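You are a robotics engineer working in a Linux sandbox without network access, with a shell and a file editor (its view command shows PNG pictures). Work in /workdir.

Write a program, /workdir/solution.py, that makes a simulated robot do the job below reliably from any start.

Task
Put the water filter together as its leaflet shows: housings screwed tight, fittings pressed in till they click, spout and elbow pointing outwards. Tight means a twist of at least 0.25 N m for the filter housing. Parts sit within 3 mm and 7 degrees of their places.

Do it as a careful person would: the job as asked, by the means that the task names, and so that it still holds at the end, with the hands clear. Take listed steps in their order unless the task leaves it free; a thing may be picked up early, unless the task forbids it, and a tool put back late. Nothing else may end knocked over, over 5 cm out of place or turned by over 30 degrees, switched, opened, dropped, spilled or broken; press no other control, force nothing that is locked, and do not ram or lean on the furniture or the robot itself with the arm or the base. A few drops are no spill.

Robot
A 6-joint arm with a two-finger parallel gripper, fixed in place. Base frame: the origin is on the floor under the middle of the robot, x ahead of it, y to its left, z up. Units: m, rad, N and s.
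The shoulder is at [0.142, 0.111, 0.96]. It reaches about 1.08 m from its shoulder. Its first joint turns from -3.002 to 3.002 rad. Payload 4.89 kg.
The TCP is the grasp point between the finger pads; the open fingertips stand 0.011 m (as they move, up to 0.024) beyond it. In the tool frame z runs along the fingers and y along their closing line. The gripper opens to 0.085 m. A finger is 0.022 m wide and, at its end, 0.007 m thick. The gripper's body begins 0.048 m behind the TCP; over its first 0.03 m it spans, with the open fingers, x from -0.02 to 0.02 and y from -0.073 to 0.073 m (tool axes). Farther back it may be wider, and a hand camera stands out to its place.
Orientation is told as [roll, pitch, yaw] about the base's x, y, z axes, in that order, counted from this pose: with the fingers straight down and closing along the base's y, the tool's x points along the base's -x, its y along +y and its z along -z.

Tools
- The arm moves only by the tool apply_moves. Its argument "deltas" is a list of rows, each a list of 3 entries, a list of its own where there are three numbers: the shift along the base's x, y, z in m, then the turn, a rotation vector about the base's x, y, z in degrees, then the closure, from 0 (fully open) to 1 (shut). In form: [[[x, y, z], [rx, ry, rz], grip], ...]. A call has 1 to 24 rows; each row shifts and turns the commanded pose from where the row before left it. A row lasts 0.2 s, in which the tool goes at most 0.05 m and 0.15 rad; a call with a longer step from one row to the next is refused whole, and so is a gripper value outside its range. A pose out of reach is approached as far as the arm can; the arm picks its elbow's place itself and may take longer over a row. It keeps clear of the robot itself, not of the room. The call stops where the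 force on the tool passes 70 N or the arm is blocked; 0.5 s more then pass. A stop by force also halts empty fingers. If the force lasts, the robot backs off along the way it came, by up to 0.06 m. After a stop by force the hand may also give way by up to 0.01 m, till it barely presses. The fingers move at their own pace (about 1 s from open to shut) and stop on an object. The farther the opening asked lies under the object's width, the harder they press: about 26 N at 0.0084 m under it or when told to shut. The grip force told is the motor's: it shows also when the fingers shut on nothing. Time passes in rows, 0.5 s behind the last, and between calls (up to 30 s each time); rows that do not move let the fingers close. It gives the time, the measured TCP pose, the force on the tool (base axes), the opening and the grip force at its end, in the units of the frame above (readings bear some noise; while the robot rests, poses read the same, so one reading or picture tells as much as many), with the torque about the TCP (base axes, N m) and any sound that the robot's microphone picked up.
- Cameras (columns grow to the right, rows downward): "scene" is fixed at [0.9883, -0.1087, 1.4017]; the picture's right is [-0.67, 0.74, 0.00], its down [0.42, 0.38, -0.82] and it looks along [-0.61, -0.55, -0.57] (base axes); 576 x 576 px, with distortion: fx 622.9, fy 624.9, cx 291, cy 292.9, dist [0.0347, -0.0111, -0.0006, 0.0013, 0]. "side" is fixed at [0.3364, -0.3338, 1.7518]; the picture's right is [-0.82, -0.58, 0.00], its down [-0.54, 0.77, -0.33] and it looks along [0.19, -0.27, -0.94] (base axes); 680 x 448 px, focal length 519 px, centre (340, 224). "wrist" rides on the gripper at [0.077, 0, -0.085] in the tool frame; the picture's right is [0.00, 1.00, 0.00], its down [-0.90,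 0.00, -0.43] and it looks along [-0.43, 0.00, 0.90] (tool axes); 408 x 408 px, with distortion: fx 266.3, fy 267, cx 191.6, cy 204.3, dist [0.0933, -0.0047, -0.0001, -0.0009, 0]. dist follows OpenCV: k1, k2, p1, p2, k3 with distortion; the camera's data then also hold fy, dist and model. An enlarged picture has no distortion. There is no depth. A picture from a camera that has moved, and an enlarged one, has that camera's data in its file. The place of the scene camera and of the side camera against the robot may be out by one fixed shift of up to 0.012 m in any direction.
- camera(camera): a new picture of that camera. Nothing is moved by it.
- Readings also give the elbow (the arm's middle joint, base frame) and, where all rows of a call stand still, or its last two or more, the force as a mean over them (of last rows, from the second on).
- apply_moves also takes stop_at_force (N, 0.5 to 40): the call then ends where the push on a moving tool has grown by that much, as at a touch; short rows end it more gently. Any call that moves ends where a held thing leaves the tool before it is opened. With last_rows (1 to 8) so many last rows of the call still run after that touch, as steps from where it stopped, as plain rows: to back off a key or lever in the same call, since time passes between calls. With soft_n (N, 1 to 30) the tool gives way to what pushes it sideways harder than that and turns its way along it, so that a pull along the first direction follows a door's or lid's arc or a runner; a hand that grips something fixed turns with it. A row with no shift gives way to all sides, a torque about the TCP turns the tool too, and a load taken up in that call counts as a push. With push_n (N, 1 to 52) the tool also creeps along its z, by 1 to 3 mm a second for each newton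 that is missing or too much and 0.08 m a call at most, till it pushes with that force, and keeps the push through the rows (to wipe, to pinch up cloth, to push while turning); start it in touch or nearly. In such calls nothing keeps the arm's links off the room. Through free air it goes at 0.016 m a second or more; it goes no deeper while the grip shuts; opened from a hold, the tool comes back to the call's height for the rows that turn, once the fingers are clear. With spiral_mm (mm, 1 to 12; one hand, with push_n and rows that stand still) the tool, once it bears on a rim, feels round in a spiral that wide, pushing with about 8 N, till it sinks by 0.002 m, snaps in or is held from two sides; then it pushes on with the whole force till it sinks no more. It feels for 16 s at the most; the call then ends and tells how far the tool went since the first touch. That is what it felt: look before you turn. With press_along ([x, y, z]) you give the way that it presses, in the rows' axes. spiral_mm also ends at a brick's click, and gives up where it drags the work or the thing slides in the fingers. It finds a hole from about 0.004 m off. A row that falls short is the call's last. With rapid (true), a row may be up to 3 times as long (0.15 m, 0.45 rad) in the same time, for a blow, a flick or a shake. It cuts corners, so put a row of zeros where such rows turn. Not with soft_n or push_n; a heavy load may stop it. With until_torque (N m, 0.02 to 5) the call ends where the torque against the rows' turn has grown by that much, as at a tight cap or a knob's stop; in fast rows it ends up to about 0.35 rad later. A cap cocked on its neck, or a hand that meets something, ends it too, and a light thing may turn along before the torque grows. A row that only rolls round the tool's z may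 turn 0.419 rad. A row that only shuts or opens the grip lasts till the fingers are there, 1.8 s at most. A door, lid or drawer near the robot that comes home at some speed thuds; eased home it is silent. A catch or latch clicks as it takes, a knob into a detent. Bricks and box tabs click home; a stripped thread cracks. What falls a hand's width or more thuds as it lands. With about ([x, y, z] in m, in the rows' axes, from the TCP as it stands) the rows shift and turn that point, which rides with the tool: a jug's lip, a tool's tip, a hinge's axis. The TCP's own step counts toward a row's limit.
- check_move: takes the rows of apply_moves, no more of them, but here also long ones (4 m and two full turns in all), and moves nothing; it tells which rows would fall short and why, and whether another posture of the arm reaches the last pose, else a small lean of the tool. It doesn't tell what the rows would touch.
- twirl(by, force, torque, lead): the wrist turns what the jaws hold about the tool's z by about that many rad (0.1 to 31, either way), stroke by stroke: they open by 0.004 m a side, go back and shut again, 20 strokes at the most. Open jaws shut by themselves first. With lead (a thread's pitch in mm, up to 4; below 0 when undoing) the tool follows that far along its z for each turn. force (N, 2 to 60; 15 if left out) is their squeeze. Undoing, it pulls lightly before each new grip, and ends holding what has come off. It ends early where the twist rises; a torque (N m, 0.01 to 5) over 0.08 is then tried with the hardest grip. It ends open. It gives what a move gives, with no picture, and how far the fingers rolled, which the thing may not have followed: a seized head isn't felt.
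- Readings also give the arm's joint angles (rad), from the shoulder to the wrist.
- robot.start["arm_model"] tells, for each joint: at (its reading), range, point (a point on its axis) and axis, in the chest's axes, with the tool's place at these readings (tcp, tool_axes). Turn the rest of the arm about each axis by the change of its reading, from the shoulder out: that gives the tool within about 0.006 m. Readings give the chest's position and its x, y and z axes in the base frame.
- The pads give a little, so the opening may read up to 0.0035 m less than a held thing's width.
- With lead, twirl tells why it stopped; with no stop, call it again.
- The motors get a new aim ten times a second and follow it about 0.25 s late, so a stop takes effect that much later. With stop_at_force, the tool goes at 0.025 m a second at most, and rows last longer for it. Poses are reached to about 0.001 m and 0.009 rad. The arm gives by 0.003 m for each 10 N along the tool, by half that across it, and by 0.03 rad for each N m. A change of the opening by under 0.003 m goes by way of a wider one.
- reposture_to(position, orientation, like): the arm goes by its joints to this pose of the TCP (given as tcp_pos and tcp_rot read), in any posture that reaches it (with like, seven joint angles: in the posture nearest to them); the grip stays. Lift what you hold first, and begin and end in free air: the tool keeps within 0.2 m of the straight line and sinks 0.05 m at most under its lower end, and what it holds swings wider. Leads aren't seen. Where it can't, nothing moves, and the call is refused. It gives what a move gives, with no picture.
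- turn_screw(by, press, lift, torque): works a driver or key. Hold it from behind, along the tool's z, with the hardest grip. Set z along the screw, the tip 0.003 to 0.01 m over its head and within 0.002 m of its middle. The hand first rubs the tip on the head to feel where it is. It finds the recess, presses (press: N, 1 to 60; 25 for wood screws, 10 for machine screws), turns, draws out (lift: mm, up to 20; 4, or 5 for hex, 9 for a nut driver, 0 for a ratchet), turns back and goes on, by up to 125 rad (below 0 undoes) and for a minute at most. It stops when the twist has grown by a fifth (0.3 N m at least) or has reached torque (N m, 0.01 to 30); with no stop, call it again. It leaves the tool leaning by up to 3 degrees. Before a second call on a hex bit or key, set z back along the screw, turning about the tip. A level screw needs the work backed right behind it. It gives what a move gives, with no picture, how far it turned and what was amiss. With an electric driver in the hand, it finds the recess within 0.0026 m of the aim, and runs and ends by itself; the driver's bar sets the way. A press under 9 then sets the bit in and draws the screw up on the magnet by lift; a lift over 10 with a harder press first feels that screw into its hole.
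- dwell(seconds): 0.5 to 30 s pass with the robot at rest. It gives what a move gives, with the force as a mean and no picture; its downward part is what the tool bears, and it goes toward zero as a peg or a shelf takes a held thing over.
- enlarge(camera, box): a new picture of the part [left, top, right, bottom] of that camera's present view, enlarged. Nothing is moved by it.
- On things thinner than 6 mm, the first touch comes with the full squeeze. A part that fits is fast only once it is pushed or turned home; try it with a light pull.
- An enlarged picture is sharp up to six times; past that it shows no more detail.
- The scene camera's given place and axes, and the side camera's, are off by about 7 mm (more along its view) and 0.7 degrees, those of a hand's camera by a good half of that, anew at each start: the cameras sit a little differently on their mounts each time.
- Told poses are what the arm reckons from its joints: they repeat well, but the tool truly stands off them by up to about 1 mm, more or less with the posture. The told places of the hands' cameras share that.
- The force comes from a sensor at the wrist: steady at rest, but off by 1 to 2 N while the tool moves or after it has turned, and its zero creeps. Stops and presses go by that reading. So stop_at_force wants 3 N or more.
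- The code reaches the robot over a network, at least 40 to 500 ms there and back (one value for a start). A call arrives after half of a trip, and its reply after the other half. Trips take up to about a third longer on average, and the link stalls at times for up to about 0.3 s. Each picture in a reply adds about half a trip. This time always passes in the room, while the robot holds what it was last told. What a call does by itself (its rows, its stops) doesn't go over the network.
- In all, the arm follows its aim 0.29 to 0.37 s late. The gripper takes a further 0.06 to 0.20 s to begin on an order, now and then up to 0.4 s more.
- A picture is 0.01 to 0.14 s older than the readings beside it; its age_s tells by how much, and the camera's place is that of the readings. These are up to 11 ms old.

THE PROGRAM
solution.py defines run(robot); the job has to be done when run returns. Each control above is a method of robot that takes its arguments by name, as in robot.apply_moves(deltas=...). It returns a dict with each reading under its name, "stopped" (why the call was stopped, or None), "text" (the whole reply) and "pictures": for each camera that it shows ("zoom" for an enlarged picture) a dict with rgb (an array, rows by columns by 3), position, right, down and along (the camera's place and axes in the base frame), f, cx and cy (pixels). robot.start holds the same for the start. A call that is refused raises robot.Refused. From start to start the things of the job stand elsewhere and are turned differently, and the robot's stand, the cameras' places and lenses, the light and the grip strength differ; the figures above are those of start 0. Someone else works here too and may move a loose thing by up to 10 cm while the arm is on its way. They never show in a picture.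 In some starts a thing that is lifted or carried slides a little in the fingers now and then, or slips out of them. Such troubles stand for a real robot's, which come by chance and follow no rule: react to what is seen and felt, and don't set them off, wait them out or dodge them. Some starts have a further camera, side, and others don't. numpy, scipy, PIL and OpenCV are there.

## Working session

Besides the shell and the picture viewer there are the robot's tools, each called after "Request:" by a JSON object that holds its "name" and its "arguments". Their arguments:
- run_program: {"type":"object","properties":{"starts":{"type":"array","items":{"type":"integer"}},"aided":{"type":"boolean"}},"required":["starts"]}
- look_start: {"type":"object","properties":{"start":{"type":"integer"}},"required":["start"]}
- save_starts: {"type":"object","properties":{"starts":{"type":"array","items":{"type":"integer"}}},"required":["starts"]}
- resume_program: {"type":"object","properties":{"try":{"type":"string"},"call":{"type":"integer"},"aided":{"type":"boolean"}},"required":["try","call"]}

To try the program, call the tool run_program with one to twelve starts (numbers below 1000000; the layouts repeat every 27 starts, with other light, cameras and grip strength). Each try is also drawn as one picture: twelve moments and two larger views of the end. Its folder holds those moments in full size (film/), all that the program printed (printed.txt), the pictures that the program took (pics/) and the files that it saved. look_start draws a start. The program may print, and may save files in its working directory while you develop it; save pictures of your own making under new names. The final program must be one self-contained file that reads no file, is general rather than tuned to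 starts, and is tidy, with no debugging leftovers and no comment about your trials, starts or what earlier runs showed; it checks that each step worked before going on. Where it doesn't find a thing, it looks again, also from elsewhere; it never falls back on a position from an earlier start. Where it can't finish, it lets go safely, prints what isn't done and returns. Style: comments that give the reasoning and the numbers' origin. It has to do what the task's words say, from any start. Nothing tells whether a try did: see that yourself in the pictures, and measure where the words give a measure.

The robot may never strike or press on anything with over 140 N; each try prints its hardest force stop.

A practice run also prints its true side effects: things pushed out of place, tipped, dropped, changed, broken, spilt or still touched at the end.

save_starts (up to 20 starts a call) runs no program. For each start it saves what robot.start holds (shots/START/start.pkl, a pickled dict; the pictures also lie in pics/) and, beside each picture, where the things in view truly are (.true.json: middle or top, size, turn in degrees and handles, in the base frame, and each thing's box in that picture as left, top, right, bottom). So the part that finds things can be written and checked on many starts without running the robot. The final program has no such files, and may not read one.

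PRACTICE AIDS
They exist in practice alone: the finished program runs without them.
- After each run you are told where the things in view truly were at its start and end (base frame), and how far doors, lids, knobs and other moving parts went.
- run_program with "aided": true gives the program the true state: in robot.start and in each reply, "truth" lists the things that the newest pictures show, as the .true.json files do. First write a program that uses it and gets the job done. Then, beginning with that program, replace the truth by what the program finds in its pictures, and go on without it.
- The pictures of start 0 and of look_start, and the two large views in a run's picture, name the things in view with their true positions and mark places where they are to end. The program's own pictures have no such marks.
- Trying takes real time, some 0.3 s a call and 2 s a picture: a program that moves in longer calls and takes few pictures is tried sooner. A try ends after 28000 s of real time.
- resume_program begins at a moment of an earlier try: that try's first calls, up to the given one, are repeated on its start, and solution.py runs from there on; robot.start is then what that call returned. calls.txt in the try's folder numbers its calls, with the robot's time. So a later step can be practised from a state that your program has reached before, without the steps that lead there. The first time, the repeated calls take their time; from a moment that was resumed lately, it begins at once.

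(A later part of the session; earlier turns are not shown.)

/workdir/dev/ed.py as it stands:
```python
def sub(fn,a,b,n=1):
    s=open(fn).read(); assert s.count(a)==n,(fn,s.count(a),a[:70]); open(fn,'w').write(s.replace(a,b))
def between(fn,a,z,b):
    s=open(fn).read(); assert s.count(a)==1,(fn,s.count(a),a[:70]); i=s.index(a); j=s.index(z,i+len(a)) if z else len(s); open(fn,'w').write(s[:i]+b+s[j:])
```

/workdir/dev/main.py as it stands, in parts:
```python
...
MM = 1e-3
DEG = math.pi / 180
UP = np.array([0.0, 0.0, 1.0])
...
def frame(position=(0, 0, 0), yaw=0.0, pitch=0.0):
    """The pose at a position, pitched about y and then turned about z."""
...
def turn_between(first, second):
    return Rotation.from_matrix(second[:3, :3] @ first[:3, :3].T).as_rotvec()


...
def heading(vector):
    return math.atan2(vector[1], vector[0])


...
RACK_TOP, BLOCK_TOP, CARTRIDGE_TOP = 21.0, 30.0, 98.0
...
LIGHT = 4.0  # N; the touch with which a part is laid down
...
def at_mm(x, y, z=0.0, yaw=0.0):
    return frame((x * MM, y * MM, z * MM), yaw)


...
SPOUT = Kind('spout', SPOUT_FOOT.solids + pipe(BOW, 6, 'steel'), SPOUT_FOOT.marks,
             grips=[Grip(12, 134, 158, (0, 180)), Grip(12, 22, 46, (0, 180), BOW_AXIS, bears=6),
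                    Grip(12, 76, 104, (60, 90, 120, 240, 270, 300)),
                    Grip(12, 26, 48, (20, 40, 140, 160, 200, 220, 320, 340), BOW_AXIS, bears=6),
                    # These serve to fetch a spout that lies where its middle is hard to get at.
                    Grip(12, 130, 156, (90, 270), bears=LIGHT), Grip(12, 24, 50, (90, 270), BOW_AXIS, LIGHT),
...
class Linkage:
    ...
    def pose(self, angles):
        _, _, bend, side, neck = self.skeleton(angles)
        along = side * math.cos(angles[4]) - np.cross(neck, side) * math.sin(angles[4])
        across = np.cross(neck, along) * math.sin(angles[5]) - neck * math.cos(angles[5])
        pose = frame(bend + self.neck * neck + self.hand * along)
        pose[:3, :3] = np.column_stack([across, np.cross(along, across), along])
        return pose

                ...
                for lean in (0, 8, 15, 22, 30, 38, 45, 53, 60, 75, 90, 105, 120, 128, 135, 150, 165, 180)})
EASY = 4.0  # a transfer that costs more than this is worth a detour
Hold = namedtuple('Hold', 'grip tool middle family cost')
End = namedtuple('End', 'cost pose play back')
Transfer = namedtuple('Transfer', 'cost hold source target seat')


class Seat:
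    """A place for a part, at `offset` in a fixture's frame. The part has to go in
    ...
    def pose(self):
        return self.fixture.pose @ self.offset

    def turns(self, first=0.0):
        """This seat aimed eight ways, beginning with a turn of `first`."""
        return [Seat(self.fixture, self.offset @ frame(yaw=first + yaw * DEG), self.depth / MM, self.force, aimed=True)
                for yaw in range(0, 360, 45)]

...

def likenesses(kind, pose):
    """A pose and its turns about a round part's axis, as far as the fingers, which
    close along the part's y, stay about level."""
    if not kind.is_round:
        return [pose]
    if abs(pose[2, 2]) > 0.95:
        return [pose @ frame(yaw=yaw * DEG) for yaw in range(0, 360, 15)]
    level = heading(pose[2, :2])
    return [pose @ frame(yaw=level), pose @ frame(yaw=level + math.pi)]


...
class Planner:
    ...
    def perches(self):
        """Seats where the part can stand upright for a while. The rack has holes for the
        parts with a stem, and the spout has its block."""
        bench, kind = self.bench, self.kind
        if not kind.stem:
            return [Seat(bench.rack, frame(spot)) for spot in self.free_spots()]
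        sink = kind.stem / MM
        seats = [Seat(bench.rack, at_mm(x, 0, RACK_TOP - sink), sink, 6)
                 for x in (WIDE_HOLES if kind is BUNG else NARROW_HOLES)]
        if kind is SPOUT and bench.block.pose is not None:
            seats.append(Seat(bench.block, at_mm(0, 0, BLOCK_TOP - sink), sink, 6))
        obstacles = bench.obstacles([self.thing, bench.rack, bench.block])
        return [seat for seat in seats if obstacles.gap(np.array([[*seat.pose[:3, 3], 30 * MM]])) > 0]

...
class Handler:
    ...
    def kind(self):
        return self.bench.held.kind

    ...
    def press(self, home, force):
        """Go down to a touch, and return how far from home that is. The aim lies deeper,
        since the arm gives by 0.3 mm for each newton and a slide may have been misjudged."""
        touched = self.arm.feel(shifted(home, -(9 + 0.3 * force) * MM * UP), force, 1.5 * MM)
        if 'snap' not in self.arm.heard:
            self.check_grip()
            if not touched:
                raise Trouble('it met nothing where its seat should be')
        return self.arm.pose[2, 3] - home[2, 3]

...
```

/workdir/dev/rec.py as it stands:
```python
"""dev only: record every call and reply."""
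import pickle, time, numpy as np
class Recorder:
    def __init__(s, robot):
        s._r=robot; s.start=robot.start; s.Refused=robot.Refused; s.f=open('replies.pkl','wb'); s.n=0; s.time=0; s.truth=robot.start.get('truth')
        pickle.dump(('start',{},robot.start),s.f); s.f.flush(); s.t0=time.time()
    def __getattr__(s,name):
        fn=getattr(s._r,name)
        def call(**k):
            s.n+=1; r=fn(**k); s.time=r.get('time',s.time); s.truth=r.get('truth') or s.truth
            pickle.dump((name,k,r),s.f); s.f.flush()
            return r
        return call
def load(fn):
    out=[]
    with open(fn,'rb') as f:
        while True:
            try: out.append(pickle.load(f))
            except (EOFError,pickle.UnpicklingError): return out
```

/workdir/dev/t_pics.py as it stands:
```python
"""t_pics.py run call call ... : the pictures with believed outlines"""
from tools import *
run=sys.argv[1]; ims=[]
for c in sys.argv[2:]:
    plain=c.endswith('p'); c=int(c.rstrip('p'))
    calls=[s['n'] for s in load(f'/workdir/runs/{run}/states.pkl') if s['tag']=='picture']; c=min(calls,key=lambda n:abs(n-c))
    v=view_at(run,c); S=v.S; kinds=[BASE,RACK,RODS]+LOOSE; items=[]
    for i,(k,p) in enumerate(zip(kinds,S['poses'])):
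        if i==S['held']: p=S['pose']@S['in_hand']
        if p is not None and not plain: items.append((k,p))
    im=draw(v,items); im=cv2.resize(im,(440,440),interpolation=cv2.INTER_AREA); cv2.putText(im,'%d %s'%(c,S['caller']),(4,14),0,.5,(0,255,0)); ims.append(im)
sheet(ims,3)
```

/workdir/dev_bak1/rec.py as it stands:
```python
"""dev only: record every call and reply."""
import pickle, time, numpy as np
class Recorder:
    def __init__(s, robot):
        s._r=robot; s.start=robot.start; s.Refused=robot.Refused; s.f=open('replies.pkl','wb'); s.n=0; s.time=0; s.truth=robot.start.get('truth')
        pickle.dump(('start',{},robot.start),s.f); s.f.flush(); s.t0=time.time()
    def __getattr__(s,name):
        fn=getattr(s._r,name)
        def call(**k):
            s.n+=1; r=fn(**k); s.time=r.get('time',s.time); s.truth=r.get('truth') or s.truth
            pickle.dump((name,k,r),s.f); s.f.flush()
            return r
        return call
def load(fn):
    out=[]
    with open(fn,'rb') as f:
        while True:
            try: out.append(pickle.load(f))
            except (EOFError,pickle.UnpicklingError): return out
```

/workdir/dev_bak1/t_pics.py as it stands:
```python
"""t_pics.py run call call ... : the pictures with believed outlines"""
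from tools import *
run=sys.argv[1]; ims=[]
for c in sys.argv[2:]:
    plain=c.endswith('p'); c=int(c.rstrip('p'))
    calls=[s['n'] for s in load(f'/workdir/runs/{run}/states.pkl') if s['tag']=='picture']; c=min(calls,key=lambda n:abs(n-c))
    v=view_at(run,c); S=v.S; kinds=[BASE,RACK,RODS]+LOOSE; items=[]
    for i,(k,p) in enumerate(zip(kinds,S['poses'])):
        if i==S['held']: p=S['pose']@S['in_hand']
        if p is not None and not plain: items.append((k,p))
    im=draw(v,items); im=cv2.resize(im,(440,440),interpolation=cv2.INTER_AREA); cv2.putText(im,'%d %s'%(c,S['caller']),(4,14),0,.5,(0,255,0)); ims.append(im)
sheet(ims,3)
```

```bash
cd /workdir/dev; python t_pics.py 029_start41 598 605 607 611 612 617; cat > x.py <<'E'
from rec import load
R=load('/workdir/runs/029_start41/replies.pkl')
for i in (604,606,609,610,613,614,615,616,618):
    print(i,R[i][2]['text'][:900],'\n')
E
python x.py
```

```text
604 time: 1481.2
tcp_pos: [0.4091, -0.4244, 0.9938]
tcp_rot: [-0.002, 0.646, 0.265]
ft_force: [-4.1, 0.2, -0.4]
mean force: [-3.87, 0.82, -0.02]
ft_torque: [-0.03, -0.4, 0.2]
opening: 0.0189
finger_force: 0.0
joint angles: [-0.885, 0.354, 0.0, 1.587, 1.646, 2.152, -1.061]
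elbow: [0.159, -0.11, 1.3589]
joints allow a turn about the tool's z of: [4.014, -1.92]
chest position: [0.0, 0.0002, 0.9598]
chest axes: [[1.0, 0.0, 0.0], [0.0, 1.0, 0.0], [0.0, 0.0, 1.0]] 

606 time: 1486.4
tcp_pos: [0.2569, -0.576, 0.9942]
tcp_rot: [0.005, 0.648, -1.831]
ft_force: [0.1, 1.5, -1.8]
mean force: [-0.07, 1.65, -1.1]
ft_torque: [-0.06, 0.08, 0.05]
opening: 0.0189
finger_force: 0.1
joint angles: [-1.538, 0.637, 0.0, 1.077, 1.089, 1.391, 0.237]
elbow: [0.0751, -0.2519, 1.3022]
joints allow a turn about the tool's z of: [2.793, -3.142]
chest position: [0.0, 0.0002, 0.9598]
chest axes: [[1.0, 0.0, 0.0], [0.0, 1.0, 0.0], [0.0, 0.0, 1.0]] 

609 time: 1496.6
tcp_pos: [0.2867, -0.4789, 0.9662]
tcp_rot: [-0.003, -0.049, 1.436]
ft_force: [-7.4, -1.0, 2.5]
ft_torque: [0.17, -1.01, 0.01]
opening: 0.0422
finger_force: 0.0
joint angles: [-1.393, 0.161, 0.0, 1.85, 1.965, 1.552, -2.829]
elbow: [0.0791, -0.0659, 1.38]
joints allow a turn about the tool's z of: [5.76, -0.175]
chest position: [0.0, 0.0002, 0.9598]
chest axes: [[1.0, 0.0, 0.0], [0.0, 1.0, 0.0], [0.0, 0.0, 1.0]] 

610 time: 1498.3
tcp_pos: [0.2878, -0.4731, 0.965]
tcp_rot: [-0.012, -0.025, 1.571]
ft_force: [-7.4, -1.3, 2.0]
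mean force: [-7.58, -1.46, 2.4]
ft_torque: [0.25, -1.03, 0.02]
opening: 0.0422
finger_force: 0.1
joint angles: [-1.388, 0.141, 0.0, 1.883, 2.002, 1.555, -2.958]
elbow: [0.0779, -0.057, 1.3809]
joints allow a turn about the tool's z of: [5.934, 0.0]
chest position: [0.0, 0.0002, 0.9598]
chest axes: [[1.0, 0.0, 0.0], [0.0, 1.0, 0.0], [0.0, 0.0, 1.0]] 

613 time: 1500.8
tcp_pos: [0.2868, -0.4729, 0.9652]
tcp_rot: [-0.016, -0.02, 1.578]
ft_force: [-7.9, -1.2, 3.3]
ft_torque: [0.24, -1.06, 0.02]
opening: 0.0422
finger_force: 0.1
joint angles: [-1.391, 0.136, 0.0, 1.89, 2.009, 1.553, -2.969]
elbow: [0.0771, -0.0562, 1.3809]
joints allow a turn about the tool's z of: [5.934, 0.0]
chest position: [0.0, 0.0002, 0.9598]
chest axes: [[1.0, 0.0, 0.0], [0.0, 1.0, 0.0], [0.0, 0.0, 1.0]] 

614 time: 1506.7
tcp_pos: [0.2868, -0.4733, 0.9171]
tcp_rot: [-0.014, -0.021, 1.576]
ft_force: [0.8, 1.0, 0.9]
ft_torque: [-0.16, 0.1, 0.01]
opening: 0.0422
finger_force: 0.1
joint angles: [-1.391, 0.197, 0.0, 1.957, 2.136, 1.553, -2.967]
elbow: [0.082, -0.081, 1.377]
joints allow a turn about the tool's z of: [5.934, 0.0]
chest position: [0.0, 0.0002, 0.9598]
chest axes: [[1.0, 0.0, 0.0], [0.0, 1.0, 0.0], [0.0, 0.0, 1.0]] 

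615 time: 1510.0
tcp_pos: [0.2868, -0.4731, 0.8994]
tcp_rot: [-0.014, -0.021, 1.576]
ft_force: [-0.3, -0.2, 0.1]
mean force: [-0.4, -0.08, -0.26]
ft_torque: [0.03, -0.04, 0.02]
opening: 0.0422
finger_force: 0.0
joint angles: [-1.391, 0.223, 0.0, 1.979, 2.185, 1.553, -2.967]
elbow: [0.0838, -0.0911, 1.375]
joints allow a turn about the tool's z of: [5.934, 0.0]
chest position: [0.0, 0.0002, 0.9598]
chest axes: [[1.0, 0.0, 0.0], [0.0, 1.0, 0.0], [0.0, 0.0, 1.0]] 

616 time: 1512.1
tcp_pos: [0.2868, -0.473, 0.8995]
tcp_rot: [-0.014, -0.021, 1.576]
ft_force: [-0.5, -0.2, -0.4]
mean force: [-0.44, -0.08, -0.21]
ft_torque: [0.02, -0.1, 0.02]
opening: 0.0118
finger_force: 31.5
joint angles: [-1.391, 0.222, 0.0, 1.979, 2.185, 1.553, -2.967]
elbow: [0.0838, -0.0911, 1.375]
joints allow a turn about the tool's z of: [5.934, 0.0]
chest position: [0.0, 0.0002, 0.9598]
chest axes: [[1.0, 0.0, 0.0], [0.0, 1.0, 0.0], [0.0, 0.0, 1.0]] 

618 time: 1514.5
tcp_pos: [0.2865, -0.4706, 0.9188]
tcp_rot: [-0.014, -0.021, 1.576]
ft_force: [-0.1, -0.6, -1.0]
ft_torque: [0.08, -0.04, -0.01]
opening: 0.0019
finger_force: 0.0
joint angles: [-1.391, 0.19, 0.0, 1.962, 2.135, 1.553, -2.967]
elbow: [0.081, -0.0771, 1.377]
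joints allow a turn about the tool's z of: [5.934, 0.0]
chest position: [0.0, 0.0002, 0.9598]
chest axes: [[1.0, 0.0, 0.0], [0.0, 1.0, 0.0], [0.0, 0.0, 1.0]] 
```

View /workdir/m.png

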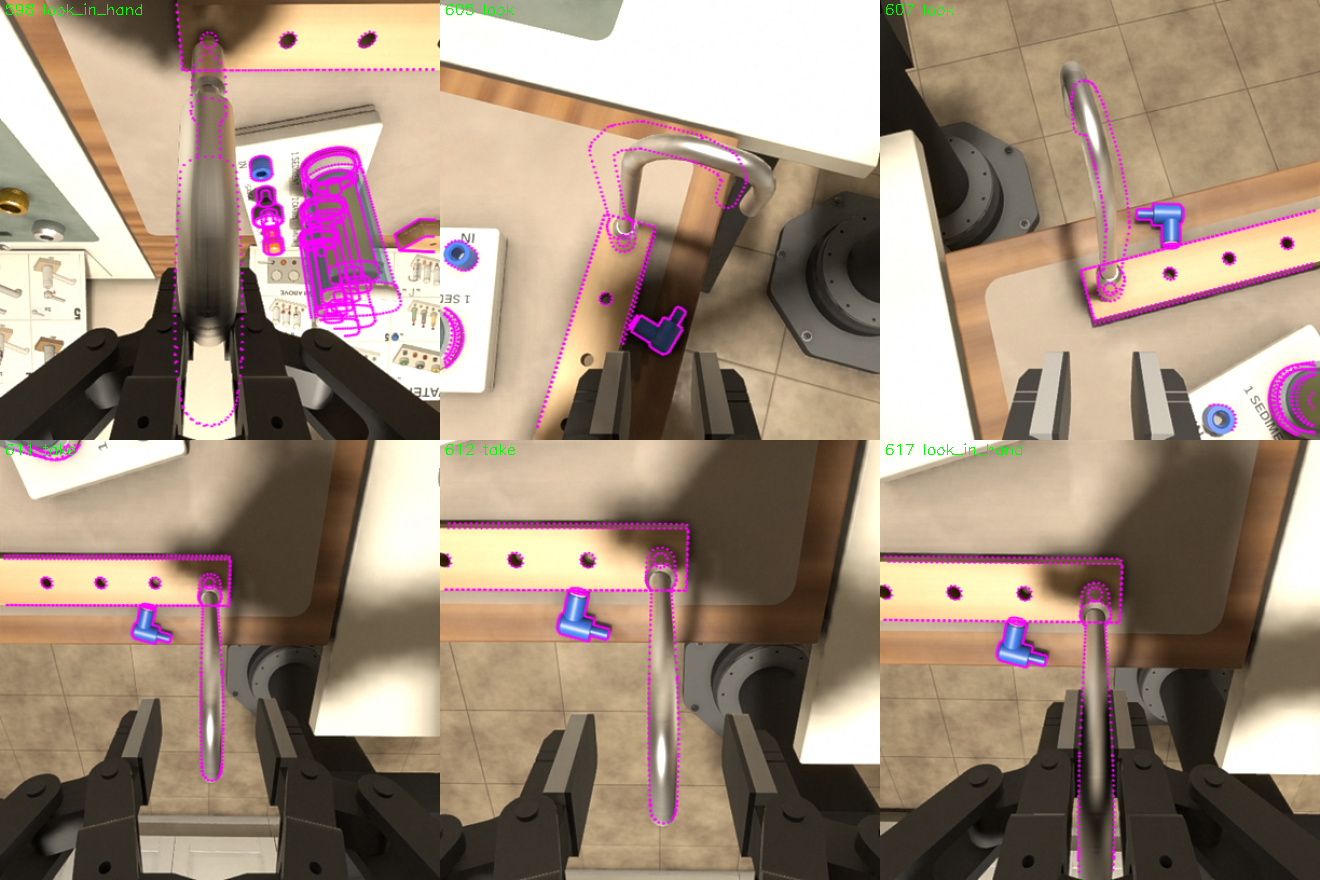

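```bash
cd /workdir/dev; cat > x.py <<'E'
from rec import load
import glob,numpy as np
for d in sorted(glob.glob('/workdir/runs/02[6-9]_start*')):
    try: R=load(d+'/replies.pkl')
    except Exception as e: continue
    n=0
    for i,r in enumerate(R):
        name,args,rep=r[:3]
        if name=='apply_moves' and 'mean force' in rep and not rep.get('stopped') and 'stop_at_force' not in args:
            F=np.array(rep['mean force']); n+=1
            if np.linalg.norm(F)>3.5:
                print(d[-11:],i,F,rep['ft_torque'],rep['tcp_pos'],rep['joint angles'],rep['finger_force'])
E
python x.py | cut -c1-200 | head -60
```

```text
026_start12 32 [ 2.69  0.8  -2.36] [-0.26, 0.41, 0.07] [0.4285, 0.267, 1.0408] [0.442, -0.08, 0.0, 1.93, 1.869, 1.778, -1.649] 0.1
026_start12 37 [ 3.08  1.08 -1.48] [-0.05, 0.35, 0.23] [0.3909, 0.4888, 1.0414] [0.768, 0.138, 0.0, 1.752, 2.098, 1.621, -2.902] 0.0
026_start12 42 [ 4.35  0.71 -1.22] [-0.12, 0.37, 0.21] [0.5576, 0.6542, 1.0013] [0.857, 0.646, 0.0, 1.335, 2.536, 1.918, -2.644] 0.1
026_start12 212 [ 2.92  0.12 -2.28] [-0.14, 0.28, 0.06] [0.3206, 0.7688, 0.8992] [1.255, 1.007, 0.0, 0.768, 1.62, 2.201, -1.314] 0.1
026_start12 235 [ 3.34  0.18 -2.26] [-0.13, 0.31, -0.02] [0.5036, 0.6886, 0.8237] [1.009, 1.107, 0.0, 0.768, 1.703, 2.201, -1.29] 0.2
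026_start12 237 [ 3.72 -0.61 -1.94] [-0.14, 0.38, -0.07] [0.5037, 0.6886, 0.8239] [1.009, 1.107, 0.0, 0.768, 1.703, 2.201, -1.29] 0.0
026_start12 424 [ 3.72  0.35 -2.14] [-0.25, 0.38, -0.05] [0.4672, 0.3525, 0.8337] [0.731, 0.506, 0.0, 1.897, 2.246, 2.203, -1.312] 0.1
026_start12 426 [ 3.57  0.21 -2.16] [-0.29, 0.38, -0.06] [0.4672, 0.3525, 0.8338] [0.731, 0.506, 0.0, 1.897, 2.246, 2.203, -1.312] 0.1
026_start12 447 [ 2.71 -1.26 -2.92] [0.02, 0.43, -0.18] [0.4704, 0.5688, 0.8371] [0.846, 1.03, 0.0, 0.778, 1.215, 1.841, -0.372] 0.0
026_start12 449 [ 2.92 -1.34 -2.28] [-0.06, 0.48, -0.21] [0.4704, 0.5688, 0.8372] [0.846, 1.03, 0.0, 0.778, 1.215, 1.841, -0.372] 0.1
026_start12 478 [ 3.39  0.2  -0.97] [-0.12, 0.45, 0.02] [0.4895, 0.5056, 0.9269] [0.819, 0.536, 0.0, 1.504, 2.023, 2.009, -1.529] 0.2
026_start12 485 [ 3.7  -0.26 -1.76] [-0.1, 0.49, -0.06] [0.3095, 0.507, 0.8587] [1.119, 0.525, 0.0, 1.742, 2.033, 2.171, -1.169] 0.1
026_start12 500 [-3.08  1.15  1.54] [-0.07, -0.48, -0.01] [0.4978, 0.2404, 0.7861] [0.463, 0.489, 0.0, 2.215, 2.866, 2.063, 1.204] 27.9
026_start12 509 [ 3.34 -0.42 -3.05] [-0.14, 0.27, 0.04] [0.4559, 0.3149, 0.8343] [0.693, 0.447, 0.0, 2.012, 2.332, 2.21, -1.358] 0.2
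026_start12 511 [ 3.16 -0.57 -2.62] [-0.18, 0.33, -0.01] [0.4559, 0.3148, 0.8343] [0.691, 0.445, 0.0, 2.012, 2.332, 2.21, -1.36] 0.2
026_start12 533 [-3.35  0.8   0.7 ] [-0.02, -0.56, -0.18] [0.6532, 0.662, 1.0408] [0.684, 0.934, 0.0, 0.522, 1.662, 1.557, -0.101] 0.0
026_start12 556 [-3.17 -1.68  1.1 ] [0.27, -0.42, -0.43] [0.6585, 0.7069, 0.9792] [0.667, 1.058, 0.0, 0.457, 1.719, 1.354, 2.274] 0.1
026_start12 581 [ 4.35  0.21 -2.54] [-0.22, 0.46, 0.14] [0.4901, 0.5059, 0.9274] [0.82, 0.539, 0.0, 1.499, 2.016, 2.012, -1.532] 0.1
026_start12 583 [ 3.76  0.9  -2.54] [-0.27, 0.52, 0.24] [0.5195, 0.4745, 1.0722] [0.672, 0.386, 0.0, 1.306, 1.717, 1.773, -1.688] 0.0
026_start12 588 [ 4.77  0.76 -2.36] [-0.22, 0.39, 0.21] [0.5393, 0.7114, 1.0009] [0.983, 0.876, 0.0, 0.853, 1.97, 2.178, -1.969] 0.0
026_start12 592 [ 2.34  1.59 -2.98] [-0.22, 0.27, 0.27] [0.6414, 0.6482, 1.0415] [0.663, 0.859, 0.0, 0.654, 1.705, 1.492, -0.379] 0.1
026_start12 621 [ 1.83 -2.66 -1.93] [0.09, 0.25, -0.4] [0.4048, 0.433, 0.8686] [0.77, 1.084, 0.0, 0.824, 0.618, 1.836, -0.077] 30.3
026_start12 675 [ 3.87  0.67 -2.7 ] [-0.35, 0.61, 0.01] [0.7298, 0.3564, 0.8335] [0.424, 1.227, 0.0, 0.407, 1.08, 1.932, -0.522] 0.0
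026_start12 677 [ 3.69  1.18 -2.46] [-0.45, 0.56, 0.08] [0.7297, 0.3564, 0.8336] [0.424, 1.227, 0.0, 0.408, 1.08, 1.932, -0.522] 0.0
026_start16 11 [-2.92 -0.29 -3.47] [0.07, -0.44, -0.24] [0.398, 0.8151, 1.0412] [1.066, 1.004, 0.0, 0.375, 1.527, 1.723, -2.347] 0.1
026_start16 16 [-2.7  -0.37 -4.13] [0.21, -0.62, -0.28] [0.5752, 0.7721, 1.0239] [0.874, 0.937, 0.0, 0.654, 2.007, 1.71, -2.824] 0.0
026_start16 21 [-2.78 -0.28 -2.79] [-0.12, -0.34, -0.12] [0.6685, 0.5846, 1.0414] [0.667, 1.084, 0.0, 0.171, 1.22, 1.785, -1.426] 0.1
026_start16 36 [-2.43  0.05 -3.62] [0.19, -0.41, -0.23] [0.3831, 0.525, 1.0416] [0.826, 0.199, 0.0, 1.679, 2.084, 1.634, -2.852] 0.0
026_start16 41 [-2.95 -0.43 -4.1 ] [0.29, -0.78, -0.19] [0.5923, 0.6712, 1.0017] [0.836, 0.723, 0.0, 1.206, 2.491, 1.901, -2.663] 0.0
026_start16 44 [2.3  1.43 3.77] [-0.51, 0.06, 0.28] [0.7438, 0.5841, 1.0021] [0.391, 0.949, 0.0, 0.679, 1.724, 0.929, 1.731] 0.0
026_start16 56 [-2.17 -0.16 -3.14] [0.08, -0.26, -0.22] [0.5257, 0.4886, 0.8991] [0.609, 0.534, 0.0, 1.525, 2.056, 1.569, -2.794] 0.1
026_start16 61 [-3.23 -0.82 -4.16] [0.08, -0.71, -0.04] [0.6194, 0.5109, 0.829] [0.723, 0.796, 0.0, 1.552, 2.749, 2.093, -2.276] 0.0
026_start16 86 [-2.85 -2.25 -3.47] [0.38, -0.6, -0.01] [0.6259, 0.5731, 0.8292] [0.703, 0.831, 0.0, 1.538, 2.967, 1.833, -2.777] 0.0
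026_start16 88 [-2.75 -2.   -3.38] [0.34, -0.59, -0.02] [0.6259, 0.5731, 0.8291] [0.703, 0.831, 0.0, 1.538, 2.967, 1.833, -2.777] 0.1
026_start16 132 [-2.7  -0.43 -3.44] [0.06, -0.64, -0.02] [0.4653, 0.7994, 0.8985] [1.112, 1.121, 0.0, 0.621, 1.888, 2.201, -1.817] 0.1
026_start16 155 [-2.51 -1.   -2.32] [0.06, -0.44, 0.02] [0.5253, 0.7387, 0.899] [1.021, 1.112, 0.0, 0.607, 1.742, 2.213, -1.609] 0.0
026_start16 177 [-2.73 -1.66 -2.62] [0.0, -0.49, 0.1] [0.4456, 0.7516, 0.8985] [1.103, 1.234, 0.0, 0.302, 1.304, 2.183, -1.18] 0.1
026_start16 199 [-2.5  -1.17 -2.54] [0.1, -0.45, 0.05] [0.3697, 0.7328, 0.8228] [1.183, 1.004, 0.0, 0.991, 1.892, 2.208, -1.403] 0.1
026_start16 224 [3.71 0.64 4.66] [-0.45, 0.13, 0.46] [0.7231, 0.4787, 0.8243] [0.283, 0.976, 0.0, 1.023, 1.812, 0.949, 1.264] 0.0
026_start16 226 [3.45 0.47 4.77] [-0.38, 0.12, 0.42] [0.7232, 0.4787, 0.8244] [0.283, 0.976, 0.0, 1.023, 1.812, 0.949, 1.264] 0.1
026_start16 270 [1.79 0.9  3.9 ] [-0.35, -0.09, 0.3] [0.7697, 0.2369, 0.9383] [0.0, 0.908, 0.0, 0.773, 1.189, 1.127, 0.67] 0.1
026_start16 272 [1.73 0.79 3.98] [-0.33, -0.09, 0.29] [0.7697, 0.2369, 0.9382] [0.0, 0.908, 0.0, 0.773, 1.189, 1.127, 0.67] 0.2
026_start16 294 [1.71 0.31 3.2 ] [-0.1, -0.06, 0.14] [0.6294, 0.4723, 0.9271] [0.421, 0.822, 0.0, 0.925, 1.403, 1.302, 0.639] 0.1
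026_start16 296 [4.56 0.81 5.48] [-0.43, 0.76, 0.49] [0.5052, 0.4207, 0.9266] [0.435, 0.264, 0.0, 2.035, 2.667, 1.321, 2.573] 0.0
026_start16 300 [2.73 0.12 4.83] [-0.37, 0.06, 0.38] [0.5272, 0.183, 0.9378] [-0.145, 0.234, 0.0, 1.873, 1.669, 1.077, 0.794] 0.0
026_start16 364 [-2.97 -1.08 -2.97] [0.11, -0.57, 0.09] [0.2733, 0.4869, 0.8434] [1.178, 0.466, 0.0, 1.951, 2.318, 2.21, -1.408] 0.1
026_start16 386 [2.01 1.46 3.46] [-0.48, 0.23, 0.25] [0.4369, 0.4602, 0.8337] [0.421, 0.457, 0.0, 2.18, 2.932, 0.991, 2.082] 0.1
026_start16 391 [-2.87 -0.64 -2.18] [-0.09, -0.32, 0.05] [0.4599, 0.6401, 0.8333] [0.909, 1.325, 0.0, 0.194, 0.909, 1.808, -0.326] 0.0
026_start16 409 [2.33 1.04 4.71] [-0.5, -0.05, 0.25] [0.6796, 0.3419, 0.8332] [0.117, 0.749, 0.0, 1.405, 1.868, 0.99, 1.08] 0.0
026_start16 430 [2.8  1.69 4.71] [-0.62, 0.53, 0.15] [0.633, 0.2442, 0.8337] [-0.03, 0.501, 0.0, 2.11, 2.951, 1.018, 2.166] 0.1
026_start16 445 [-3.05 -1.5  -2.57] [0.26, -0.56, 0.2] [0.494, 0.4391, 0.8378] [0.822, 0.789, 0.0, 2.073, 3.733, 2.255, -2.653] 19.6
026_start16 453 [3.43 1.35 2.26] [-0.41, 0.55, 0.18] [0.4886, 0.4189, 0.9051] [0.496, 0.281, 0.0, 2.107, 2.813, 1.443, -0.262] 0.1
026_start16 458 [6.27 2.12 7.98] [-1.04, 0.47, 0.86] [0.7469, 0.5827, 0.9999] [0.387, 0.958, 0.0, 0.663, 1.712, 0.929, 1.724] 0.1
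026_start16 460 [6.51 2.3  7.98] [-0.98, 0.52, 0.88] [0.7469, 0.5827, 1.0] [0.387, 0.958, 0.0, 0.663, 1.712, 0.929, 1.724] 0.1
026_start16 461 [3.02 1.45 1.96] [-0.46, 0.46, 0.28] [0.7233, 0.7244, 0.9774] [0.602, 1.019, 0.0, 0.749, 2.374, 1.204, -0.48] 0.1
026_start16 522 [-1.26 -0.6  -4.22] [0.0, -0.48, 0.02] [0.2917, 0.4707, 0.8514] [1.133, 0.412, 0.0, 2.105, 2.653, 2.206, -1.796] 0.0
026_start16 524 [-1.35 -0.74 -4.29] [-0.01, -0.47, 0.0] [0.2917, 0.4706, 0.8515] [1.131, 0.412, 0.0, 2.105, 2.653, 2.206, -1.796] 0.0
026_start16 547 [0.86 1.18 3.42] [-0.24, 0.05, 0.11] [0.5688, 0.4571, 1.0921] [0.459, 0.415, 0.0, 1.203, 1.6, 1.361, 1.496] 0.1
026_start27 277 [4.97 1.21 2.91] [-0.16, 0.29, 0.24] [0.3183, -0.6435, 0.938] [-1.187, 0.719, 0.0, 1.168, 1.607, 2.164, -1.096] 0.1
026_start27 279 [ 4.27 -0.22  3.07] [-0.19, 0.65, 0.36] [0.1473, -0.7419, 0.9384] [-1.71, 1.147, 0.0, 0.286, 0.824, 1.34, 0.312] 0.0Traceback (most recent call last):
  File "/workdir/dev/x.py", line 12, in <module>
    print(d[-11:],i,F,rep['ft_torque'],rep['tcp_pos'],rep['joint angles'],rep['finger_force'])
    ~~~~~^^^^^^^^^^^^^^^^^^^^^^^^^^^^^^^^^^^^^^^^^^^^^^^^^^^^^^^^^^^^^^^^^^^^^^^^^^^^^^^^^^^^^
BrokenPipeError: [Errno 32] Broken pipe
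```

```bash
cd /workdir/dev; cat > x.py <<'E'
from rec import load
R=load('/workdir/runs/029_start41/replies.pkl')
for i in range(350,363):
    name,args,rep=R[i][:3]
    T=[(t['centre'],t['tilt']) for t in rep.get('truth',[]) if t['name']=='cartridge bung']
    print(i,name,str({k:v for k,v in args.items() if k!='deltas'})[:60], len(args.get('deltas',[])), str(rep.get('stopped'))[:40], rep.get('opening'),rep.get('finger_force'),rep.get('ft_force'),rep.get('tcp_pos'),rep.get('heard'),T)
E
python x.py; python t_pics.py 029_start41 353 356 357 353p 356p 357p
```

```text
350 apply_moves {} 1 None 0.0333 0.1 [0.8, -0.1, 0.7] [0.593, -0.5389, 0.8005] None [([0.593, -0.561, 0.749], 61), ([0.434, -0.701, 0.886], 0), ([0.41, -0.617, 0.886], 0)]
351 apply_moves {'stop_at_force': 5} 19 None 0.0333 0.1 [0.0, -0.8, 0.9] [0.5929, -0.5391, 0.7675] None [([0.593, -0.561, 0.749], 61), ([0.434, -0.701, 0.886], 0), ([0.41, -0.617, 0.886], 0)]
352 apply_moves {} 1 None 0.0218 32.5 [-0.9, -0.6, 0.8] [0.5929, -0.5391, 0.7676] None [([0.593, -0.561, 0.749], 61), ([0.434, -0.701, 0.886], 0), ([0.41, -0.617, 0.886], 0)]
353 enlarge {'camera': 'wrist', 'box': [132, 209, 252, 329]} 0 None None None None None None [([0.593, -0.561, 0.749], 61), ([0.434, -0.701, 0.886], 0), ([0.41, -0.617, 0.886], 0)]
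354 apply_moves {} 3 None 0.0218 32.3 [-0.4, -0.3, 0.2] [0.593, -0.539, 0.781] None [([0.593, -0.561, 0.763], 61), ([0.434, -0.701, 0.886], 0), ([0.41, -0.617, 0.886], 0)]
355 apply_moves {} 23 None 0.0218 32.4 [-0.4, 1.2, -0.5] [0.4521, -0.7869, 0.9398] None [([0.458, -0.785, 0.912], 1), ([0.434, -0.701, 0.886], 0), ([0.41, -0.617, 0.886], 0)]
356 enlarge {'camera': 'wrist', 'box': [132, 208, 252, 328]} 0 None None None None None None [([0.458, -0.785, 0.912], 1), ([0.434, -0.701, 0.886], 0), ([0.41, -0.617, 0.886], 0)]
357 enlarge {'camera': 'wrist', 'box': [95, 169, 291, 365]} 0 None None None None None None [([0.458, -0.785, 0.912], 1), ([0.434, -0.701, 0.886], 0), ([0.41, -0.617, 0.886], 0)]
358 apply_moves {'stop_at_force': 6} 4 None 0.0218 32.5 [0.5, 0.2, 0.5] [0.4515, -0.7874, 0.933] None [([0.457, -0.786, 0.905], 1), ([0.434, -0.701, 0.886], 0), ([0.41, -0.617, 0.886], 0)]
359 apply_moves {'stop_at_force': 8} 19 None 0.0218 32.6 [0.3, 0.8, 7.8] [0.4514, -0.7874, 0.9136] None [([0.458, -0.786, 0.886], 1), ([0.434, -0.701, 0.886], 0), ([0.41, -0.617, 0.886], 0)]
360 apply_moves {} 3 None 0.0218 32.8 [0.1, -0.4, -1.3] [0.4515, -0.7875, 0.9234] None [([0.457, -0.786, 0.896], 1), ([0.434, -0.701, 0.886], 0), ([0.41, -0.617, 0.886], 0)]
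361 apply_moves {} 23 stopped in row 22: the held thing left t 0.0111 0.1 [0.1, -1.3, 0.2] [0.5932, -0.5351, 0.8469] thud [([0.596, -0.555, 0.749], 0), ([0.434, -0.701, 0.886], 0), ([0.41, -0.617, 0.886], 0)]
362 apply_moves {} 1 None 0.0333 0.0 [-0.1, -1.3, -0.2] [0.593, -0.5352, 0.8478] None [([0.596, -0.555, 0.749], 0), ([0.434, -0.701, 0.886], 0), ([0.41, -0.617, 0.886], 0)]
```

View /workdir/m.png

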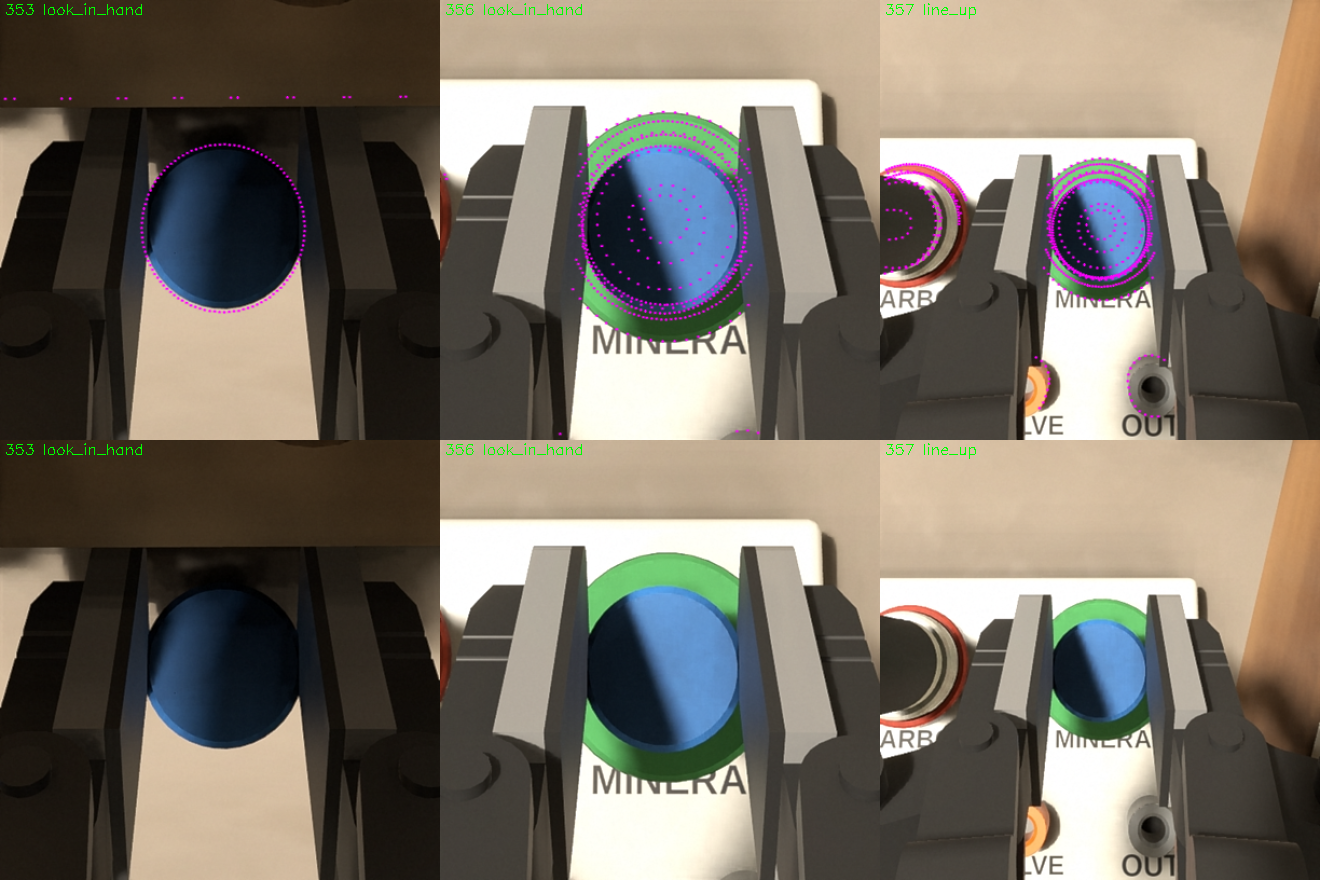

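```bash
cd /workdir/dev; cp -r /workdir/dev /workdir/dev_bak2 2>/dev/null; grep -n "aimed\|\.turns(" p*.py t_*.py devrun.py tools.py; cat t_drop.py | head -80; cat t_plan.py
```

```text
p4_a_bench.py:159:        """Where the fixed cameras see the base, or else the spot they are aimed at."""
p4_b_plan.py:26:    It may point any way unless it is `aimed`."""
p4_b_plan.py:28:    def __init__(self, fixture, offset, depth=0.0, force=LIGHT, stations=(), aimed=False, clicks=False):
p4_b_plan.py:30:        self.aimed, self.clicks, self.filled = aimed, clicks, False
p4_b_plan.py:38:        """This seat aimed eight ways, beginning with a turn of `first`."""
p4_b_plan.py:39:        return [Seat(self.fixture, self.offset @ frame(yaw=first + yaw * DEG), self.depth / MM, self.force, aimed=True)
p4_b_plan.py:44:        if self.aimed or kind.is_round:
p4_b_plan.py:267:        return [Seat(self.bench.rack, frame(spot, yaw * DEG) @ rest, aimed=True)
p4_b_plan.py:282:            turned = [] if self.kind.is_round else [turn for perch in self.perches for turn in perch.turns()]
p4_b_plan.py:317:                seats += seat.turns(heading(pose[:3, 0]) - heading(seat.pose[:3, 0]))[1:]
p5_job.py:28:                         aimed=yaw is not None, clicks=True)
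"""kinematic dry run of the recovery for parts lying at random places: t_drop.py seed count kindname..."""
from t_plan import *
import main
class FakeHandler:
    def __init__(s,b): s.b=b; s.log=[]; s.aim=np.eye(4)
    def take(s,t,m): s.t=t; s.move=m; s.log.append(t.kind.name.split()[-1][:4]+'%d(%.0f)'%(m.hold.family[0],m.cost))
    def bring(s): pass
    def set_in(s): pass
    def screw(s): pass
    def let_go(s,end):
        t=s.t; p=end.pose; t.pose=p
        if t.kind.is_round and 1.8<tilt(p)<2.2: t.pose=frame((*t.centre[:2],TABLE),heading(p[:3,2]))@t.kind.resting(90,0)
    def shove(s,t,tool,stroke): s.log.append('shove'); t.pose=shifted(t.pose,stroke-.004*unit(stroke))
def job_of(b):
    j=Job.__new__(Job); j.bench,j.arm,j.handler=b,b.arm,FakeHandler(b); b.confirm=lambda t:None; b.follow_base=lambda:None; j.inspect=lambda *a:None
    return j
def scene(n,name,rng):
    b=bench_of(n); S=list(steps(b)); idx=rng.choice([i for i,(k,_) in enumerate(S) if name in k.name])
    for k,seat in S[:idx]:
        t=[t for t in b.loose() if t.kind is k][0]; t.pose=shifted(seat.pose,-THREAD*MM*UP*(k is HOUSING)); t.mounted=True
    kind,seat=S[idx]; t=[t for t in b.loose() if t.kind is kind][0]; ob=b.obstacles([t]); start=t.centre
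    while True:
        a=start+(seat.pose[:3,3]-start)*rng.uniform(0,.6)+rng.normal(0,.07,3); a[2]=TABLE
        x,y,_=place(inv(b.rack.pose),a)
        if not(-.45<x<.4 and -.075<y<.39): continue
        rests=kind.rests[kind is SPOUT:]; rest=rests[rng.integers(len(rests))] if rng.random()<.3 else kind.lying[rng.integers(len(kind.lying))] if kind.lying else rests[0]
        if kind.stem and abs(rest[2,2]-1)<.01: continue
        p=frame(a,rng.uniform(0,7))@rest; gap=lambda p:ob.gap(moved_balls(p,kind.balls))
        if gap(p)<0: continue
        if rng.random()<.6:
            d=unit(np.cross(p[:3,2],UP))*rng.choice([-1,1]) if kind.is_round and abs(p[2,2])<.5 else circle(1000,0,count=36)[rng.integers(36)]
            for k in range(60 if kind.is_round else 20):
                q=shifted(p,.002*d)
                if gap(q)<0 or place(inv(b.rack.pose),place(q,kind.centre))[1]<-.075: break
                p=q
        t.pose=p; return b,t,seat
def dry(b,t,seat):
    j=job_of(b); j.choose=lambda k,s:t
    for k in range(8):
        try: j.advance(t.kind,seat)
        except Trouble as e: return False,j.handler.log+[str(e)]
        if seat.filled: return True,j.handler.log
    return False,j.handler.log+['loop']
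if __name__=='__main__':
    s0,cnt=int(sys.argv[1]),int(sys.argv[2])
    for name in sys.argv[3:]:
        ok=0; T=time.time()
        for sd in range(s0,s0+cnt):
            rng=np.random.default_rng(sd); n=STARTS[sd%len(STARTS)]; b,t,seat=scene(n,name,rng); info='%s sd%d L%d rack%s d%.2f tilt%.0f'%(name,sd,n,np.round(place(inv(b.rack.pose),t.centre)[:2]*1e3).astype(int),norm((t.centre-b.arm.linkage.shoulder)[:2]),tilt(t.pose)/DEG)
            t0=time.time(); r,log=dry(b,t,seat); ok+=r
            if not r or 'shove' in log or time.time()-t0>60: print('OK  ' if r else 'FAIL',info,' '.join(log),'%ds'%(time.time()-t0),flush=True)
        print(name,ok,'of',cnt,'%ds'%(time.time()-T),flush=True)
"""kinematic dry run of the planner on stored scenes"""
from t_search import *
import os; DEBUG=os.environ.get('D')
SC=pickle.load(open('/workdir/dev/scenes.pkl','rb')); STARTS=sorted(SC)
def bench_of(n):
    class R: start=SC[n][0]
    b=Bench(Arm(R()))
    for t,p in zip([b.base,b.rack,b.rods]+b.things,SC[n][1]): t.pose=p
    b.arm.linkage.lamp=place(b.rack.pose,LAMP_AT)
    return b
if __name__=='__main__':
  for n in map(int,sys.argv[1:]):
    b=bench_of(n); out=[]; t00=time.time()
    for kind,seat in steps(b):
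        c=[t for t in b.loose() if t.kind is kind]
        if not c: out.append('none:'+kind.name); continue
        t=c[0]; s=kind.name.split()[-1][:4]+':'
        if b.on_top(t,t.pose): s+='UNDER '
        for k in range(4):
            t0=time.time(); P=Planner(b,t); m=P.towards(seat)
            if DEBUG and (m is None or DEBUG in kind.name): import t_why; print(s,' pick',t_why.why(P,t,likenesses(kind,t.pose),62*DEG,.03),'\n put',t_why.why(P,t,seat.poses(kind),93*DEG,seat.stations[0]))
            if m is None: s+='FAIL'; t.pose=seat.pose; break
            p=m.target.pose
            s+='%.1f(%d,%d%s)'%(m.cost,tilt(m.source.pose@m.hold.tool@DOWN)/DEG+.5,tilt(p@m.hold.tool@DOWN)/DEG+.5,('t' if m.source.play<.005 else '')+('p' if m.hold.family[0]>=len(kind.grips) else ''))
            if time.time()-t0>4: s+='[%ds]'%(time.time()-t0)
            t.pose=p
            if kind.is_round and tilt(p)>1.8: t.pose=frame((*t.centre[:2],TABLE),heading(p[:3,2]))@kind.rests[1]
            if m.seat is seat: break
            s+='>' if m.seat.depth else '_>'
        if kind is HOUSING and not Planner(b,t).transfer(None,only=lambda h:h.family[2:]==(0,0)): s+='NOVERT'
        t.mounted=True; out+=[s] if len(s)>15 or 'FAIL' in s else []
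    print(n,'%ds'%(time.time()-t00),' '.join(out),flush=True)
```

```bash
cd /workdir/dev; cp main.py main_old.py; python - <<'E'
from ed import *
f='p4_b_plan.py'
sub(f,'''EASY = 4.0  # a transfer that costs more than this is worth a detour
''','''EASY = 4.0  # a transfer that costs more than this is worth a detour
# The ways in which a part may point in a seat, in degrees. A spout falls the way that its
# bow points, so in the rack, which is close to the bench's edge, it points at the mat.
ANY_WAY, AIMED, INWARDS = range(0, 360, 15), (0,), range(30, 151, 15)
''')
sub(f,'''    It may point any way unless it is `aimed`."""

    def __init__(self, fixture, offset, depth=0.0, force=LIGHT, stations=(), aimed=False, clicks=False):
        self.fixture, self.offset, self.depth, self.force = fixture, offset, depth * MM, force
        self.aimed, self.clicks, self.filled = aimed, clicks, False
''','''    It may be turned by any of the `yaws`."""

    def __init__(self, fixture, offset, depth=0.0, force=LIGHT, stations=(), yaws=ANY_WAY, clicks=False):
        self.fixture, self.offset, self.depth, self.force = fixture, offset, depth * MM, force
        self.yaws, self.clicks, self.filled = yaws, clicks, False
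''')
between(f,'''    def turns(self, first=0.0):''','''def likenesses''','''    def turns(self):
        """This seat aimed in some of its ways, 45 degrees apart."""
        return [Seat(self.fixture, self.offset @ frame(yaw=yaw * DEG), self.depth / MM, self.force, yaws=AIMED)
                for yaw in self.yaws if yaw % 45 == 0]

    def poses(self, kind):
        """All the poses that would do for a part."""
        if kind.is_round:
            return likenesses(kind, self.pose)
        return [self.pose @ frame(yaw=yaw * DEG) for yaw in self.yaws]


''')
sub(f,'''return [pose @ frame(yaw=yaw * DEG) for yaw in range(0, 360, 15)]''','''return [pose @ frame(yaw=yaw * DEG) for yaw in ANY_WAY]''')
sub(f,'''        seats = [Seat(bench.rack, at_mm(x, 0, RACK_TOP - sink), sink, 6)
''','''        seats = [Seat(bench.rack, at_mm(x, 0, RACK_TOP - sink), sink, 6, yaws=INWARDS if kind is SPOUT else ANY_WAY)
''')
sub(f,'''@ rest, aimed=True)''','''@ rest, yaws=AIMED)''')
sub(f,'''                seats += seat.turns(heading(pose[:3, 0]) - heading(seat.pose[:3, 0]))[1:]
''','''                seats += [turn for turn in seat.turns() if norm(turn_between(turn.pose, pose)) > 30 * DEG]
''')
sub('p5_job.py','''aimed=yaw is not None, clicks=True)''','''yaws=ANY_WAY if yaw is None else AIMED, clicks=True)''')
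sub('p4_c_hand.py','''-(9 + 0.3 * force) * MM * UP''','''-(13 + 0.3 * force) * MM * UP''')
E
sh build.sh; grep -n "yaws\|AIMED" main.py | head -30; sed -n '/def turns/,/^def floor_under/p' p4_b_plan.py
(OMP_NUM_THREADS=1 timeout 560 python t_drop.py 0 40 spout > d1.txt 2>&1 &); OMP_NUM_THREADS=1 timeout 560 python t_plan.py 0 1 2 3 4 5 6 7 8 9 10 11 12 13 14 15 16 | cut -c1-250; cat d1.txt
```

```text
780:        best, yaws = np.zeros(lines.shape[:2], np.float32), np.zeros(lines.shape[:2])
788:            yaws[scores > best] = yaw
793:            yaw = heading(self.pose[:3, 0]) + yaws[row, column]
1638:            yaws = [0] if kind.is_round and abs(rest[2, 2]) > 0.99 else range(0, 360, 20)
1639:            tries = [slide(view, kind, pose, 12 * MM, others) for yaw in yaws for view in views
1709:ANY_WAY, AIMED, INWARDS = range(0, 360, 15), (0,), range(30, 151, 15)
1718:    It may be turned by any of the `yaws`."""
1720:    def __init__(self, fixture, offset, depth=0.0, force=LIGHT, stations=(), yaws=ANY_WAY, clicks=False):
1722:        self.yaws, self.clicks, self.filled = yaws, clicks, False
1731:        return [Seat(self.fixture, self.offset @ frame(yaw=yaw * DEG), self.depth / MM, self.force, yaws=AIMED)
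1732:                for yaw in self.yaws if yaw % 45 == 0]
1738:        return [self.pose @ frame(yaw=yaw * DEG) for yaw in self.yaws]
1950:        seats = [Seat(bench.rack, at_mm(x, 0, RACK_TOP - sink), sink, 6, yaws=INWARDS if kind is SPOUT else ANY_WAY)
1959:        return [Seat(self.bench.rack, frame(spot, yaw * DEG) @ rest, yaws=AIMED)
2354:                         yaws=ANY_WAY if yaw is None else AIMED, clicks=True)
    def turns(self):
        """This seat aimed in some of its ways, 45 degrees apart."""
        return [Seat(self.fixture, self.offset @ frame(yaw=yaw * DEG), self.depth / MM, self.force, yaws=AIMED)
                for yaw in self.yaws if yaw % 45 == 0]

    def poses(self, kind):
        """All the poses that would do for a part."""
        if kind.is_round:
            return likenesses(kind, self.pose)
        return [self.pose @ frame(yaw=yaw * DEG) for yaw in self.yaws]


def likenesses(kind, pose):
    """A pose and its turns about a round part's axis, as far as the fingers, which
    close along the part's y, stay about level."""
    if not kind.is_round:
        return [pose]
    if abs(pose[2, 2]) > 0.95:
        return [pose @ frame(yaw=yaw * DEG) for yaw in ANY_WAY]
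    level = heading(pose[2, :2])
    return [pose @ frame(yaw=level), pose @ frame(yaw=level + math.pi)]


def floor_under(kind, pose):
0 24s bung:2.1(30,38)_>5.3(13,75) spou:2.1(21,20)>0.1(0,0) elbo:0.7(15,15)[4s]_>2.5(30,60)>2.1(22,22)
1 15s spou:2.4(54,52)>1.3(38,38) elbo:1.7(0,0p)_>2.6(30,60)>1.4(15,15)
2 11s spou:1.8(39,37)>1.3(38,38) elbo:2.5(30,60)>1.9(30,30)
3 18s seal:UNDER 1.6(0,0) spou:1.9(21,20)>0.1(0,0) elbo:1.8(0,0p)[5s]_>2.5(30,60)>1.9(30,30)
4 12s seal:UNDER 3.6(38,38) elbo:3.2(60,30)>1.9(30,30)
FAIL spout sd13 L15 rack[-243  306] d1.01 tilt92 found no way to take it 3sTraceback (most recent call last):
  File "/workdir/dev/t_plan.py", line 13, in <module>
    b=bench_of(n); out=[]; t00=time.time()
  File "/workdir/dev/t_plan.py", line 6, in bench_of
    class R: start=SC[n][0]
  File "/workdir/dev/t_plan.py", line 6, in R
    class R: start=SC[n][0]
                   ~~^^^
KeyError: 5
```

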